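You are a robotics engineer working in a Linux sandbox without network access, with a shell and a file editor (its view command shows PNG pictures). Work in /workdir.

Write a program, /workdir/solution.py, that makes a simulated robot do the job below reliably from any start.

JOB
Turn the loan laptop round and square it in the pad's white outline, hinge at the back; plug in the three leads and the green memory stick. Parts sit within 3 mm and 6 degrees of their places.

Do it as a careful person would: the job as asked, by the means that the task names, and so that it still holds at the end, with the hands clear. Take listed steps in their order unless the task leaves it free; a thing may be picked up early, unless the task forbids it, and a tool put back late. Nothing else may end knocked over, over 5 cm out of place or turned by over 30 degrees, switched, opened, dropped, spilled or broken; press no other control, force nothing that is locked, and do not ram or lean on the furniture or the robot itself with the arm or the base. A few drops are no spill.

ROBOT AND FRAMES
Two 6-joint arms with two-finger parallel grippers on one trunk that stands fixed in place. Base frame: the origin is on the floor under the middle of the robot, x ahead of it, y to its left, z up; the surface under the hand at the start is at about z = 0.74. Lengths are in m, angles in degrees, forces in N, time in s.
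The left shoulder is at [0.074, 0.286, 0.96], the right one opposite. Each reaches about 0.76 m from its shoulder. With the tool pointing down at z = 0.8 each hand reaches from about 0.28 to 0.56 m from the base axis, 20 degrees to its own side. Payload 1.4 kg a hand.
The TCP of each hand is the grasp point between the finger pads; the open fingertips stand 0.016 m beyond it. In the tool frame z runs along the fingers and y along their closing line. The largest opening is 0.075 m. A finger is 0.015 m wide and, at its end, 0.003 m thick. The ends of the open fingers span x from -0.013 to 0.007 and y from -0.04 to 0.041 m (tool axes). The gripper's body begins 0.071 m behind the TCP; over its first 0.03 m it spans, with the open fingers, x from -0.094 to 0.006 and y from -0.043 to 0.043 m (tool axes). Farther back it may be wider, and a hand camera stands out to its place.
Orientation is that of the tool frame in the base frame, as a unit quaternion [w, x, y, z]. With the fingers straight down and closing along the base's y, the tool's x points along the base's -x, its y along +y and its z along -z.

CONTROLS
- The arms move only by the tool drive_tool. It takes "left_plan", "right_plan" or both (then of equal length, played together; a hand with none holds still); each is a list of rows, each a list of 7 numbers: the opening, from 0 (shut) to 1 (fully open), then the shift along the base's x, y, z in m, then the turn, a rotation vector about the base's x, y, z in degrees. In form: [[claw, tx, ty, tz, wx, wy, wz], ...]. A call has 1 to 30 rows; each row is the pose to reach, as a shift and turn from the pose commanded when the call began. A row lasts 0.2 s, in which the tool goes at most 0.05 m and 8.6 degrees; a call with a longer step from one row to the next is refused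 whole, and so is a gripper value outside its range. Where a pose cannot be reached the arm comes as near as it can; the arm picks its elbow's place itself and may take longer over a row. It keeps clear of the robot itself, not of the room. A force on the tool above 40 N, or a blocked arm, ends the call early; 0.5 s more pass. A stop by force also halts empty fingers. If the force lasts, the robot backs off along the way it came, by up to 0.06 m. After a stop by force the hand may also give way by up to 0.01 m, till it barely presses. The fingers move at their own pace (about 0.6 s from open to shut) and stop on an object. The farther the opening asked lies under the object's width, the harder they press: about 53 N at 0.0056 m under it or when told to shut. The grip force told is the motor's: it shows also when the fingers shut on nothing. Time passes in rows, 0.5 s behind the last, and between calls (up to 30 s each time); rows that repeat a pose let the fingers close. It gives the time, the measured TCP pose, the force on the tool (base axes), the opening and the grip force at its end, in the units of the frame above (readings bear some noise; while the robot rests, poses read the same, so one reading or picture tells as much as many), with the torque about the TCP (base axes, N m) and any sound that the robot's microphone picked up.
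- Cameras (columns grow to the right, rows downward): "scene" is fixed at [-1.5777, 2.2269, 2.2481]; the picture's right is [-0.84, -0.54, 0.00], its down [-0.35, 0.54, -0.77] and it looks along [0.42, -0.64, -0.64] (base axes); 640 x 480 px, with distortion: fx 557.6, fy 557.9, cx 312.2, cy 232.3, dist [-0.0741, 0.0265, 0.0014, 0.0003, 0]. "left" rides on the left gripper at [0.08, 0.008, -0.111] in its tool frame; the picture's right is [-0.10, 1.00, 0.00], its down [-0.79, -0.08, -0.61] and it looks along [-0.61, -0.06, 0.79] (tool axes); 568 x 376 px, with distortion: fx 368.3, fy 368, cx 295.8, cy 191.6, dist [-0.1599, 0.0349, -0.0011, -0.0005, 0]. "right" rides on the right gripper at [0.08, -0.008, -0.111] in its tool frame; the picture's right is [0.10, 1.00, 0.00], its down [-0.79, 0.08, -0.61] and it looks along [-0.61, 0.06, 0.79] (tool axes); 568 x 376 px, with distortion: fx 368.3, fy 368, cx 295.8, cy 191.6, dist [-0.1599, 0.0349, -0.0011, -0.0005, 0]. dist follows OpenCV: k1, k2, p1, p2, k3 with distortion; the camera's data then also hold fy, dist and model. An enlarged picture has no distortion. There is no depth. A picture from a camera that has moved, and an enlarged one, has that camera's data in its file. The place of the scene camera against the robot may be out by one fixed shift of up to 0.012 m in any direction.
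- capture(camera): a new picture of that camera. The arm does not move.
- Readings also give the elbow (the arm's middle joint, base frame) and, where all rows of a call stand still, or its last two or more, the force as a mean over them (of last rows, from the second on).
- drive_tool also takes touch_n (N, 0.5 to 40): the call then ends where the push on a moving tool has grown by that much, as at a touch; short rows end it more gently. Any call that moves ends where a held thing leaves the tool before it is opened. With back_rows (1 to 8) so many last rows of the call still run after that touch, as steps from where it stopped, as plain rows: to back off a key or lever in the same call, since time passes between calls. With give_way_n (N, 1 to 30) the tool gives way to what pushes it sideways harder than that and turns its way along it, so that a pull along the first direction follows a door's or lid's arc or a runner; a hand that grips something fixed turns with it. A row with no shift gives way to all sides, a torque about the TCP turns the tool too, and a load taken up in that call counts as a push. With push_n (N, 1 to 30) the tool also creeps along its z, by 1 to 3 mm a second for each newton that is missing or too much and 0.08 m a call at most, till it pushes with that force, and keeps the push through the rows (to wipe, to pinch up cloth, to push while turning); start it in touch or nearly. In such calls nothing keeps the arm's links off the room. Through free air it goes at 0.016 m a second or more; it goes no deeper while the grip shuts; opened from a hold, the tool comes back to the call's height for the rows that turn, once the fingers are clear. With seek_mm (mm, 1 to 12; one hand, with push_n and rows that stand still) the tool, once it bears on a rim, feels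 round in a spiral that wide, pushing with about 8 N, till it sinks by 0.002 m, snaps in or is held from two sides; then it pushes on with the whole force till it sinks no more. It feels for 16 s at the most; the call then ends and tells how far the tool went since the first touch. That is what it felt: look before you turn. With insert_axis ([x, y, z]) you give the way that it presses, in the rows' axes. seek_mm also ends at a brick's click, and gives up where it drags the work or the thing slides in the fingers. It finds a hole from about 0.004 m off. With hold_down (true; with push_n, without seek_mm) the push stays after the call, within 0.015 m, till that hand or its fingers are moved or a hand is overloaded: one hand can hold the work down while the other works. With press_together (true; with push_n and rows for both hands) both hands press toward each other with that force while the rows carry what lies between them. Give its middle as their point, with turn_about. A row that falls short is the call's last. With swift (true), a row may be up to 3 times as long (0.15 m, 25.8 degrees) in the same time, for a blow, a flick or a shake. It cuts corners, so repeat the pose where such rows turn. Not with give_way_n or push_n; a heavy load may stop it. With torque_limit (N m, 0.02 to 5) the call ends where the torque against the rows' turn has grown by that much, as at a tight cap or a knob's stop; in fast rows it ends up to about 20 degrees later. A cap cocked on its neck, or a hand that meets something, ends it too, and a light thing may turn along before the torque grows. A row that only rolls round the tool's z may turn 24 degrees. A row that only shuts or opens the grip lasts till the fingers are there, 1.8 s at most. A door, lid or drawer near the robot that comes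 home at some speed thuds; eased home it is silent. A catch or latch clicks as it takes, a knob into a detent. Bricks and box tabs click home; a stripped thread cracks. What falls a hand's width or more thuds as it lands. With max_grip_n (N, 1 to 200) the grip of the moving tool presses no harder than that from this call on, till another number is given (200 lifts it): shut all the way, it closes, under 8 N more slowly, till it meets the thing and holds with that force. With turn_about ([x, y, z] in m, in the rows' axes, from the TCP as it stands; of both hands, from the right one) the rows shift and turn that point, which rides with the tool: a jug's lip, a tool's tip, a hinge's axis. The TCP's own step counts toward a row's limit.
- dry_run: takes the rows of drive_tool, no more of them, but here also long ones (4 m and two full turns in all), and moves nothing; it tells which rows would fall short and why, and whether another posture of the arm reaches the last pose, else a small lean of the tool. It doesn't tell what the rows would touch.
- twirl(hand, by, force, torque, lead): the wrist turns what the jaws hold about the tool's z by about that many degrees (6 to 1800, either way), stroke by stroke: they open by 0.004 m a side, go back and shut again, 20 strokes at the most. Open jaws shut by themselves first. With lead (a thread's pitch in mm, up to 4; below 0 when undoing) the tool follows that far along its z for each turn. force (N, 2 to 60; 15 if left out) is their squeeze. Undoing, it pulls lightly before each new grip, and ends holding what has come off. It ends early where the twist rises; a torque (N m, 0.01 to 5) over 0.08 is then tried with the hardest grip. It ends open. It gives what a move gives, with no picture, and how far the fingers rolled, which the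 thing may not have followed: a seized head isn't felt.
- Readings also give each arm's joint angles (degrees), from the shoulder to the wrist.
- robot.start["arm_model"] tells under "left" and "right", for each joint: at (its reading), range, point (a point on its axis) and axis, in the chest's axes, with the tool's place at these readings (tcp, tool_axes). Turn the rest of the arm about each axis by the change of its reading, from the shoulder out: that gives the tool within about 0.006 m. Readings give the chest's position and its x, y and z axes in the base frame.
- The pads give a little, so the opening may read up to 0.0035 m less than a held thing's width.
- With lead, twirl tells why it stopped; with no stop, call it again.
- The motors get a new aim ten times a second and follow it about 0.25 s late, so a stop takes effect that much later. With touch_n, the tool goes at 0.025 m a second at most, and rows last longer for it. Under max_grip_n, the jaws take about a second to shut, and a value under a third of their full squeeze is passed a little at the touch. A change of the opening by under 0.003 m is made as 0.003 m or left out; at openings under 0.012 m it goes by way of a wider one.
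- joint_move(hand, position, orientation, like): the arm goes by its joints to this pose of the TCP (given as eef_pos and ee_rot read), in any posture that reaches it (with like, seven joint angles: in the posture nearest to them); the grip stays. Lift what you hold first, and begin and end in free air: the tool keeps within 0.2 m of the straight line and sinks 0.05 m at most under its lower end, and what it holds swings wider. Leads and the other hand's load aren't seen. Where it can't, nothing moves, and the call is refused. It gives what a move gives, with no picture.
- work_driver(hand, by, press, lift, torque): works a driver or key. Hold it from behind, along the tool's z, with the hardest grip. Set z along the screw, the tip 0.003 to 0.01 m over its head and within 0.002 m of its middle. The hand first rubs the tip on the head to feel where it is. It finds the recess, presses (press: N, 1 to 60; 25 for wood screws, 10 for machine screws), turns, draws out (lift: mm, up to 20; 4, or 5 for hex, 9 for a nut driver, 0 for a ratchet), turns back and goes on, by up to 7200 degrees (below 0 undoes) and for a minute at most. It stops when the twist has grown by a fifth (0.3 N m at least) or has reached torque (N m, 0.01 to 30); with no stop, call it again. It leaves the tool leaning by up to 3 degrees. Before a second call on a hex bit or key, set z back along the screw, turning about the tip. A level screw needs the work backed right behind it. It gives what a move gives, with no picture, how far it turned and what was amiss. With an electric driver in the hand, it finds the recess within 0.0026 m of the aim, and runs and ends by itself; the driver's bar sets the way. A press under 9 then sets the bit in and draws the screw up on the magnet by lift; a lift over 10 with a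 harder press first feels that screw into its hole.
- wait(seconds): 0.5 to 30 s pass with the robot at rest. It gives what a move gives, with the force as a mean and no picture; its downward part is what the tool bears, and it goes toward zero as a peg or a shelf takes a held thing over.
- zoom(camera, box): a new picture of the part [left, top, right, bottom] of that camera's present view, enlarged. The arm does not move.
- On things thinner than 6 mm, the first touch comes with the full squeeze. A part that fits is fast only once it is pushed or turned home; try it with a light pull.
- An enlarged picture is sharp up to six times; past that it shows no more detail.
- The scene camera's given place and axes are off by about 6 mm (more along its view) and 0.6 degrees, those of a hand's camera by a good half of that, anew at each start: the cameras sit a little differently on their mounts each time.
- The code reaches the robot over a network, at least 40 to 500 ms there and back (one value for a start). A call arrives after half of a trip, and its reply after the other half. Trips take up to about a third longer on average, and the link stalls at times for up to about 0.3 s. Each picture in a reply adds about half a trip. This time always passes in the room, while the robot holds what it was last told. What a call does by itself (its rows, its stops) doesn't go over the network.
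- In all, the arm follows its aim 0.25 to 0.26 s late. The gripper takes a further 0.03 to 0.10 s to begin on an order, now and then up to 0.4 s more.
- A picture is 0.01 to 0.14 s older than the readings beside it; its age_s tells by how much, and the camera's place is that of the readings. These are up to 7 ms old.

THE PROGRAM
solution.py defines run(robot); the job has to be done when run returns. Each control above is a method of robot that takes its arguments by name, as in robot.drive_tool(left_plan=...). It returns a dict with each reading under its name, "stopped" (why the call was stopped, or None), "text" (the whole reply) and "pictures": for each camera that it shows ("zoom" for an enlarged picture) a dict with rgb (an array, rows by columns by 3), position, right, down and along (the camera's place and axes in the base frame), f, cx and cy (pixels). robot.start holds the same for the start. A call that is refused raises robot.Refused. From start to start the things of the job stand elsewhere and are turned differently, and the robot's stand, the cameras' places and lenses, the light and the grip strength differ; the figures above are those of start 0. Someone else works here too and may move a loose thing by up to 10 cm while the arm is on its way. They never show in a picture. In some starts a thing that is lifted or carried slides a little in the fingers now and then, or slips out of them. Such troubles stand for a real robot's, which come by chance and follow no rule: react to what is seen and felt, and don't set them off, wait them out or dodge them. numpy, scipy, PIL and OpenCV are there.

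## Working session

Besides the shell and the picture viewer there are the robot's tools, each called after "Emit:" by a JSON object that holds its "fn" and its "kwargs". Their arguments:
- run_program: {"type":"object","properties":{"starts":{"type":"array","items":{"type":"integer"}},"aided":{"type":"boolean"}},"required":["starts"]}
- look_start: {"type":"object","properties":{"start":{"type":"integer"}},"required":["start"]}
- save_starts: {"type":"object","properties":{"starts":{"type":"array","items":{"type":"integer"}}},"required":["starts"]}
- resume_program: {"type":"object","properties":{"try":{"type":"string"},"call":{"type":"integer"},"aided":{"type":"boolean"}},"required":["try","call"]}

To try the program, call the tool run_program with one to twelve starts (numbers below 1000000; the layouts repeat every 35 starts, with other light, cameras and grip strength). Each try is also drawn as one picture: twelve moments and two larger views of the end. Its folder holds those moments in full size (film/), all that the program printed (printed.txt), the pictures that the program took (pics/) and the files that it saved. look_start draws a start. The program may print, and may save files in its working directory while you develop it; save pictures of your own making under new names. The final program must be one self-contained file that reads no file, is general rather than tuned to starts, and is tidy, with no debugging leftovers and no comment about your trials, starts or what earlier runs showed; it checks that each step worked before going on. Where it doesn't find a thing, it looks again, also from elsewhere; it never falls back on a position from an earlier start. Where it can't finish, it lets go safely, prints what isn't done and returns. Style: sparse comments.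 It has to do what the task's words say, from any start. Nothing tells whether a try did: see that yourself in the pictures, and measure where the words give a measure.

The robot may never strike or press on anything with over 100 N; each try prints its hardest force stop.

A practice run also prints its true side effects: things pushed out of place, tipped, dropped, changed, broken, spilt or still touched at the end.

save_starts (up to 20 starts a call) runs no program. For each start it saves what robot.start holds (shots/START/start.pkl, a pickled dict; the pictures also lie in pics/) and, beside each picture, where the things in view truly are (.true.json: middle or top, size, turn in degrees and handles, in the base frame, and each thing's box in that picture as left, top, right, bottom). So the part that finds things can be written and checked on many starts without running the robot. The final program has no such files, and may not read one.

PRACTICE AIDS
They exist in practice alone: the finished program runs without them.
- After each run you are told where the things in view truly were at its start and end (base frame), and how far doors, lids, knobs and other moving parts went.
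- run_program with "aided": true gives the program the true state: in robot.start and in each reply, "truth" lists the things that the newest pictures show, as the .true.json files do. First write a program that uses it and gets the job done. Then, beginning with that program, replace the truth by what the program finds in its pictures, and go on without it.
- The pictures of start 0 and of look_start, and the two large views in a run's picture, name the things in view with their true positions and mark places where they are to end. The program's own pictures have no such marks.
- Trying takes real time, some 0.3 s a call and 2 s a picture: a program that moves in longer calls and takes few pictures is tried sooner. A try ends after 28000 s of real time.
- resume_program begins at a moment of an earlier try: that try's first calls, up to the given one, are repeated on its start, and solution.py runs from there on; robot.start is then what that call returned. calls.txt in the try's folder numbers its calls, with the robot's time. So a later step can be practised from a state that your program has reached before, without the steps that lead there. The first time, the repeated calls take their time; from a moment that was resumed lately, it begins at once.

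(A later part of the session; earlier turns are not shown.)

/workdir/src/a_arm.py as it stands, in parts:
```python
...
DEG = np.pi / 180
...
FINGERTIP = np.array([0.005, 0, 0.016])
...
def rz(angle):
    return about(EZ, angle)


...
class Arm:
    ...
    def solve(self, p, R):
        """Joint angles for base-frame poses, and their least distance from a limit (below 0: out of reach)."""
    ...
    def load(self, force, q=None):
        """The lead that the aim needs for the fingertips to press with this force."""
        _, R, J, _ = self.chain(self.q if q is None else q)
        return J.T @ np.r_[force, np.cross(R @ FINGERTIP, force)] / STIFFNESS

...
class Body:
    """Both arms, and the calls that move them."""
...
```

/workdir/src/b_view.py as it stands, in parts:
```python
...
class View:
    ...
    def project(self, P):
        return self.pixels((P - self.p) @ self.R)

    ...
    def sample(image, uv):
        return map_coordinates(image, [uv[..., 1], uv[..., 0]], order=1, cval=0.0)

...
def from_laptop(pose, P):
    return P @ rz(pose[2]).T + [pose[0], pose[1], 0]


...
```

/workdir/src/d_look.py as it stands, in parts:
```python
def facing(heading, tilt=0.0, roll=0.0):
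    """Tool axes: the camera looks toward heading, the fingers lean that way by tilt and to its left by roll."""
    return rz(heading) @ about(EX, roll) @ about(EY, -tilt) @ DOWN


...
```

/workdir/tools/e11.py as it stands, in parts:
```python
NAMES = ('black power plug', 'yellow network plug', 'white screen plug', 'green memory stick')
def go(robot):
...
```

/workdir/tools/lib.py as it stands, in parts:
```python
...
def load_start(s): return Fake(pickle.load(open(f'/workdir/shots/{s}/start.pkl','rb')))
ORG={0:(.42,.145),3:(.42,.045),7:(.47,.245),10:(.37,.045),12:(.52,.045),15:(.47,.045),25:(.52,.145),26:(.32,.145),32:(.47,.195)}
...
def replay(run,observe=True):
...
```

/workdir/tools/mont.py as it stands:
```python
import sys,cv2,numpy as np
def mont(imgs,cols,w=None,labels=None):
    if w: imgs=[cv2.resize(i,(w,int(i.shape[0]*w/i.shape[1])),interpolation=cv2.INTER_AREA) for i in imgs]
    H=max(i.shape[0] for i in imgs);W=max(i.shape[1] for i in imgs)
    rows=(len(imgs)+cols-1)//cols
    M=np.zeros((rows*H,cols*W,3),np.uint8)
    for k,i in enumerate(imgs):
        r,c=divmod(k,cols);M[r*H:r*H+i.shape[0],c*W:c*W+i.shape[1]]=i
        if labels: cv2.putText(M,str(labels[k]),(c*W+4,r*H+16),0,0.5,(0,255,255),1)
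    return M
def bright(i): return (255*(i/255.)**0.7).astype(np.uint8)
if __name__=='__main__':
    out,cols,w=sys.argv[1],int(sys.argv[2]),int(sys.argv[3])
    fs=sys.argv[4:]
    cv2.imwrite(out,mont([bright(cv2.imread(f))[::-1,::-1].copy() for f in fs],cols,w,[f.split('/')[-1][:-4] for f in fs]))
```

View /workdir/view/a.png

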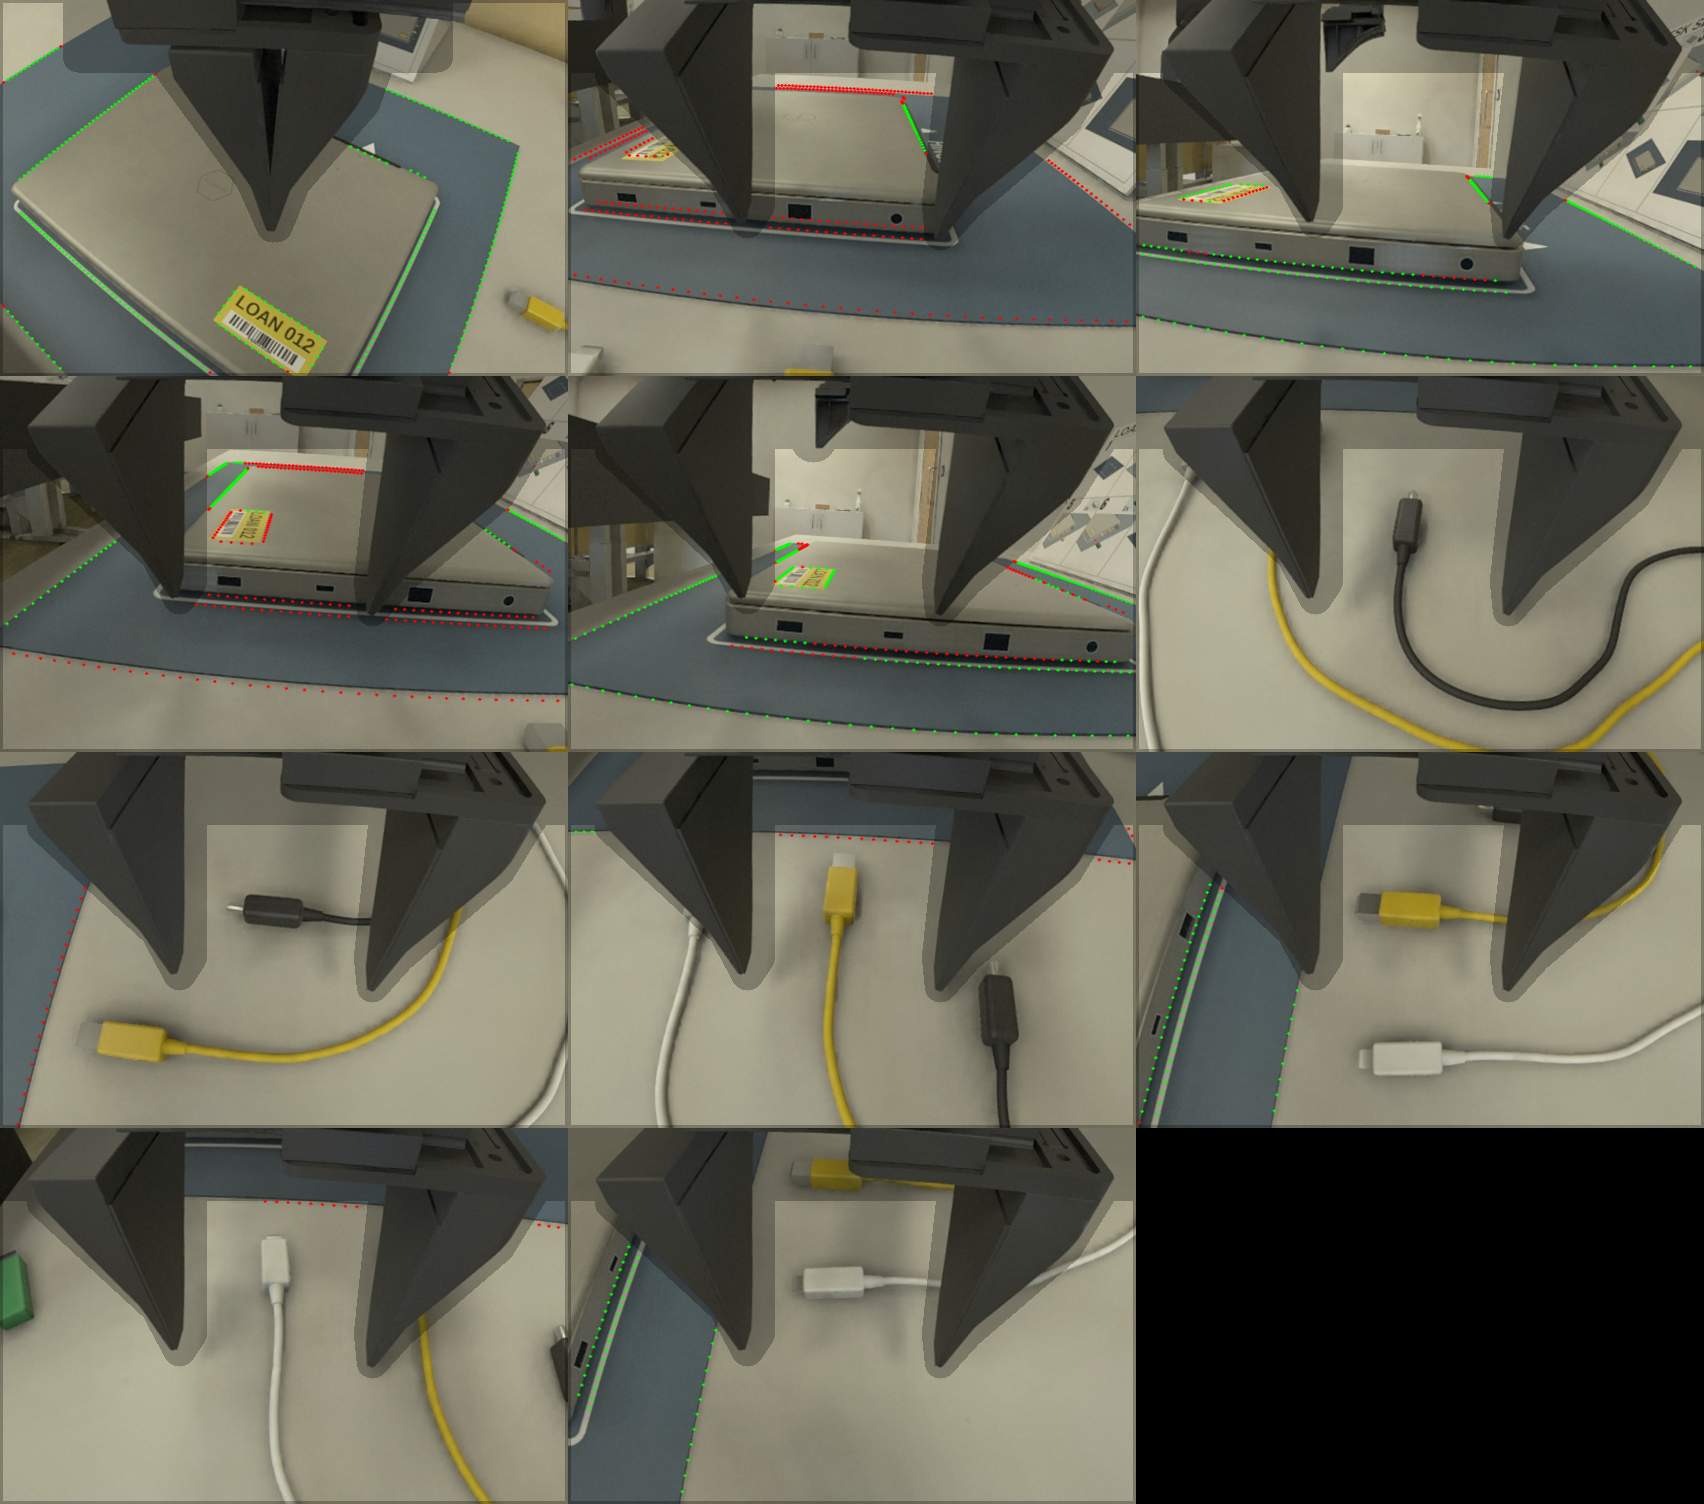

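View /workdir/view/b.png

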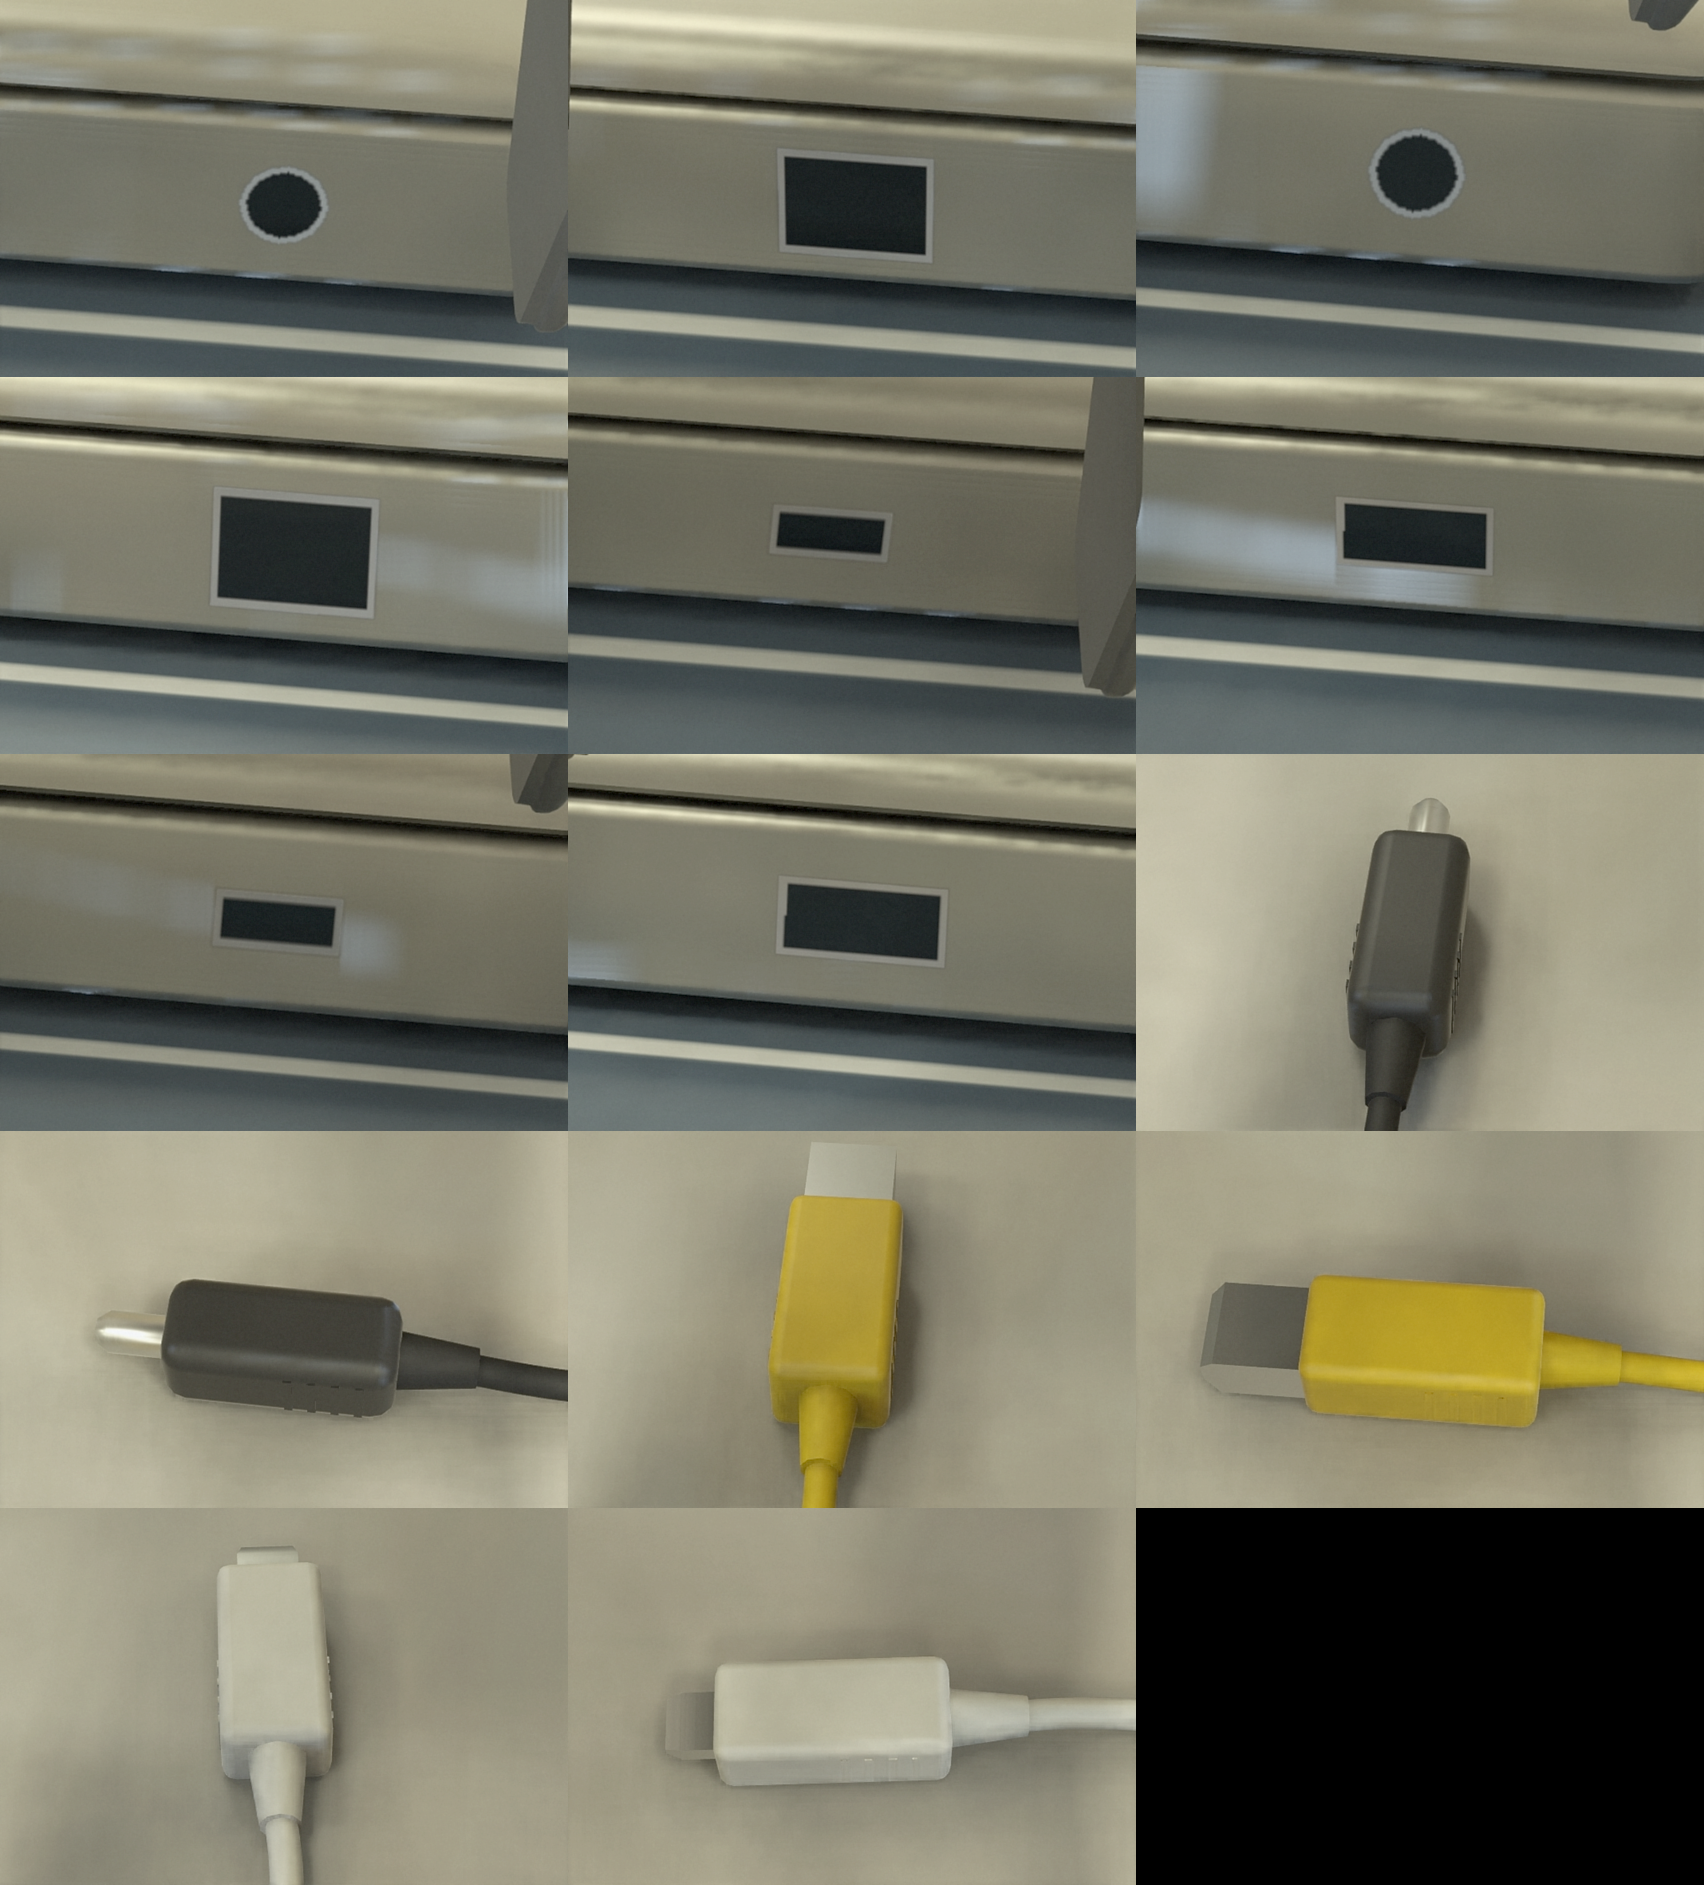

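```bash
cd /workdir && cat > tools/t1.py <<'E'
from lib import *
ims=[];k=0;S=12
def grid(im,x0,y0,step=5):
    for x in range(0,im.shape[1],S*step): im[::4,x]=(0,0,255)
    for y in range(0,im.shape[0],S*step): im[y,::4]=(0,0,255)
    return im
def rect(v,P): 
    uv=v.project(P).astype(np.float32); return bright(cv2.remap(v.rgb[:,:,::-1],uv[...,0],uv[...,1],cv2.INTER_LINEAR))
np.set_printoptions(precision=2)
for i,name,kw,r,v,b,w in replay('018'):
    if name=='capture' and i in(92,100,88,96):
        ok=v.sound; whole=v
    if name=='zoom' and i<103:
        px=[0.082,0.030,0.082,0.030,-0.022,-0.074,-0.022,-0.074][k]; k+=1
        x=px+(np.arange(400)-199.5)*5e-5; z=0.0095-(np.arange(240)-119.5)*5e-5
        P=from_laptop(w.laptop,np.stack(np.broadcast_arrays(x[None],-0.161,z[:,None]),-1))
        L=v.sample(v.lum,v.project(P)); lo,hi=np.percentile(L,5),np.median(L[:8]); m=(L<(lo+hi)/2+5).astype(np.uint8)
        n,lab,st,c=cv2.connectedComponentsWithStats(m); j=lab[120,200]; mm_=lab==j
        print(i,ok,'x %.2f z %.2f w %.2f h %.2f'%(px*1000+(c[j,0]-199.5)*0.05,9.5-(c[j,1]-119.5)*0.05,np.sort(mm_.sum(1))[-20]*0.05,np.sort(mm_.sum(0))[-20]*0.05),v.p*1000)
    if name=='zoom' and i in(108,114,120,105,111,117):
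        nm={105:0,108:0,111:1,114:1,117:2,120:2}[i]; t={t['name']:t for t in r['truth']}[('black power plug','yellow network plug','white screen plug')[nm]]
        c=np.array(t['centre'])-[.37,.145,.741]; h=t['size'][1]
        y=(np.arange(70*S)-35*S)/S/1000; x=(np.arange(30*S)-15*S)/S/1000
        P=np.stack(np.broadcast_arrays(x[:,None],y[None],0*x[:,None]),-1)@rz(t['yaw']*DEG).T+[c[0],c[1],h/2-0.001]
        ims.append(grid(rect(v,P),0,0)); print(i,v.p*1000,c*1000)
cv2.imwrite('view/a.png',mont(ims,2))
E
./py tools/t1.py
```

```text
89 False x 81.98 z 7.77 w 6.50 h 6.50 [  62.65 -337.08   99.74]
90 False x 29.28 z 7.90 w 13.20 h 8.85 [  62.65 -337.08   99.74]
93 True x 81.45 z 10.62 w 6.40 h 6.40 [  62.15 -332.59   70.94]
94 True x 29.62 z 10.55 w 12.95 h 9.00 [  62.15 -332.59   70.94]
97 False x -21.56 z 9.95 w 20.00 h 10.45 [ -41.37 -335.23   99.34]
98 False x -73.26 z 9.21 w 20.00 h 10.45 [ -41.37 -335.23   99.34]
101 True x -22.67 z 10.81 w 9.55 h 3.60 [ -41.18 -335.37   69.39]
102 True x -74.49 z 10.85 w 13.25 h 5.65 [ -41.18 -335.37   69.39]
105 [ 134.51 -451.73  155.13] [ 123. -334.    5.]
108 [  35.19 -345.57  171.71] [ 123. -334.    5.]
111 [  63.65 -391.37  150.19] [  52. -275.    5.]
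114 [ -36.17 -287.71  171.81] [  52. -275.    5.]
117 [ -10.87 -401.84  150.57] [ -21. -284.    4.]
120 [-109.5  -297.05  170.55] [ -21. -284.    4.]
```

View /workdir/view/a.png

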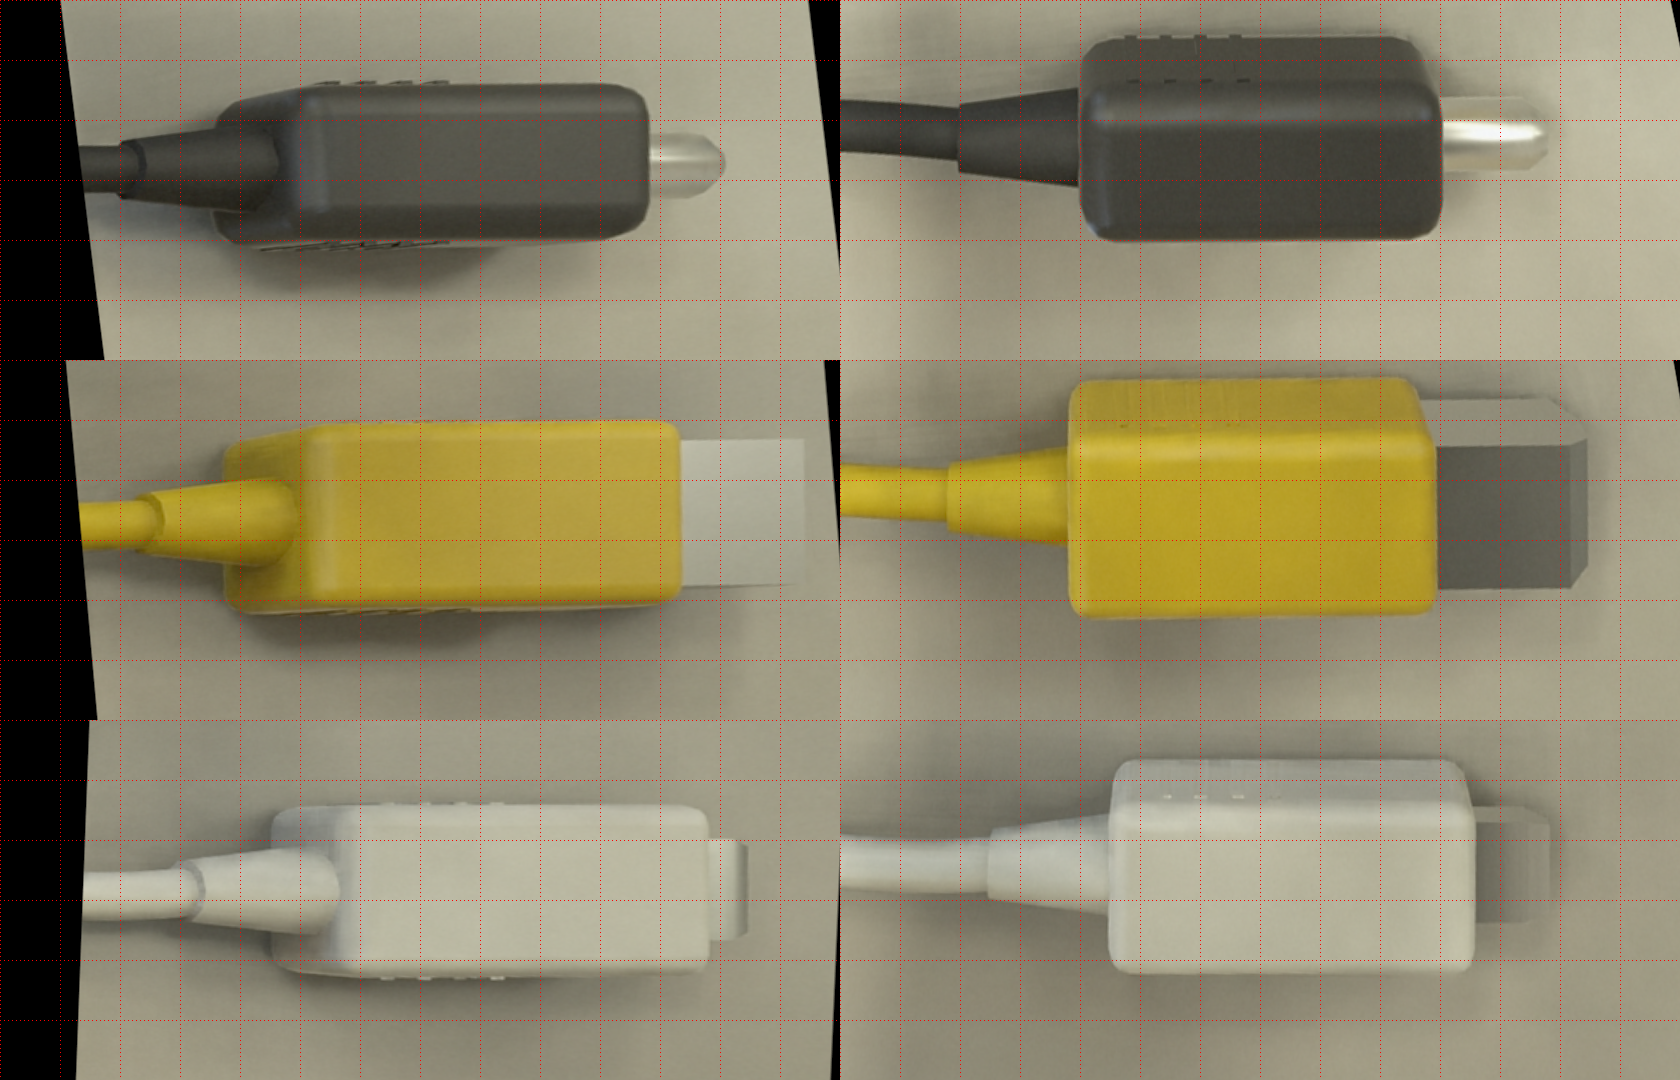

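```bash
cd /workdir && cat > tools/t1.py <<'E'
from lib import *
b=Body(load_start(0)); A=b.right
def need(tip,yaw,tilts=(30,20,35,40,45,50)):
    for roll in range(0,60,2):
        for t in tilts:
            R=facing(np.pi/2+yaw,t*DEG,-roll*DEG)
            if A.solve(tip-R@FINGERTIP,R)[1]>3*DEG: return roll,t
for s in range(35):
    T={}
    for f in glob.glob(f'shots/{s}/pics/*.true.json'):
        for t in json.load(open(f))['things']: T[t['name']]=t
    o=[]
    for n,px in(('black power plug',.082),('yellow network plug',.03),('white screen plug',-.022),('green memory stick',-.074)):
        if n not in T: o.append(None); continue
        t=T[n]; c=np.array(t['centre']); c[2]=.765
        o.append((need(c,t['yaw']*DEG),need(np.array([ORG[s][0]+px,ORG[s][1]-.18,.75]),0)))
    if any(x and (x[0]!=(0,30) or x[1]!=(0,30)) for x in o): print(s,ORG[s],T.get('black power plug',{}).get('centre'),o)
    if 'green memory stick' in T and T['green memory stick']['centre'][0]<0.26: print('   near stick',s,T['green memory stick']['centre'],T['green memory stick']['yaw'])
E
./py tools/t1.py
```

```text
7 (0.47, 0.245) [0.624, -0.051, 0.746] [((12, 50), (0, 45)), ((0, 30), (0, 30)), ((0, 30), (0, 30)), ((0, 30), (0, 30))]
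   near stick 9 [0.222, -0.153, 0.745] 29.0
   near stick 10 [0.234, -0.24, 0.745] -16.0
12 (0.52, 0.045) [0.674, -0.258, 0.746] [((20, 30), (2, 45)), ((0, 30), (0, 30)), ((0, 30), (0, 30)), ((0, 30), (0, 30))]
15 (0.47, 0.045) [0.611, -0.268, 0.746] [((6, 20), (0, 30)), ((0, 30), (0, 30)), ((0, 30), (0, 30)), ((0, 20), (0, 30))]
   near stick 16 [0.217, -0.219, 0.745] 11.0
17 (0.42, 0.195) [0.572, -0.086, 0.746] [((2, 35), (0, 30)), ((0, 30), (0, 30)), ((0, 30), (0, 30)), ((0, 30), (0, 30))]
19 (0.47, 0.095) [0.625, -0.232, 0.746] [((10, 20), (0, 30)), ((0, 30), (0, 30)), ((0, 30), (0, 30)), ((0, 30), (0, 30))]
   near stick 23 [0.236, -0.18, 0.745] -35.0
25 (0.52, 0.145) [0.606, -0.157, 0.746] [((4, 35), (4, 50)), ((0, 30), (0, 30)), ((0, 30), (0, 30)), ((0, 30), (0, 30))]
   near stick 26 [0.253, -0.204, 0.745] 6.0
27 (0.47, 0.145) [0.617, -0.129, 0.746] [((4, 50), (0, 30)), ((0, 30), (0, 30)), ((0, 30), (0, 30)), ((0, 30), (0, 30))]
   near stick 31 [0.248, -0.163, 0.745] 21.0
32 (0.47, 0.195) [0.605, -0.101, 0.746] [((6, 40), (0, 40)), ((0, 30), (0, 30)), ((0, 30), (0, 30)), ((0, 30), (0, 30))]
```

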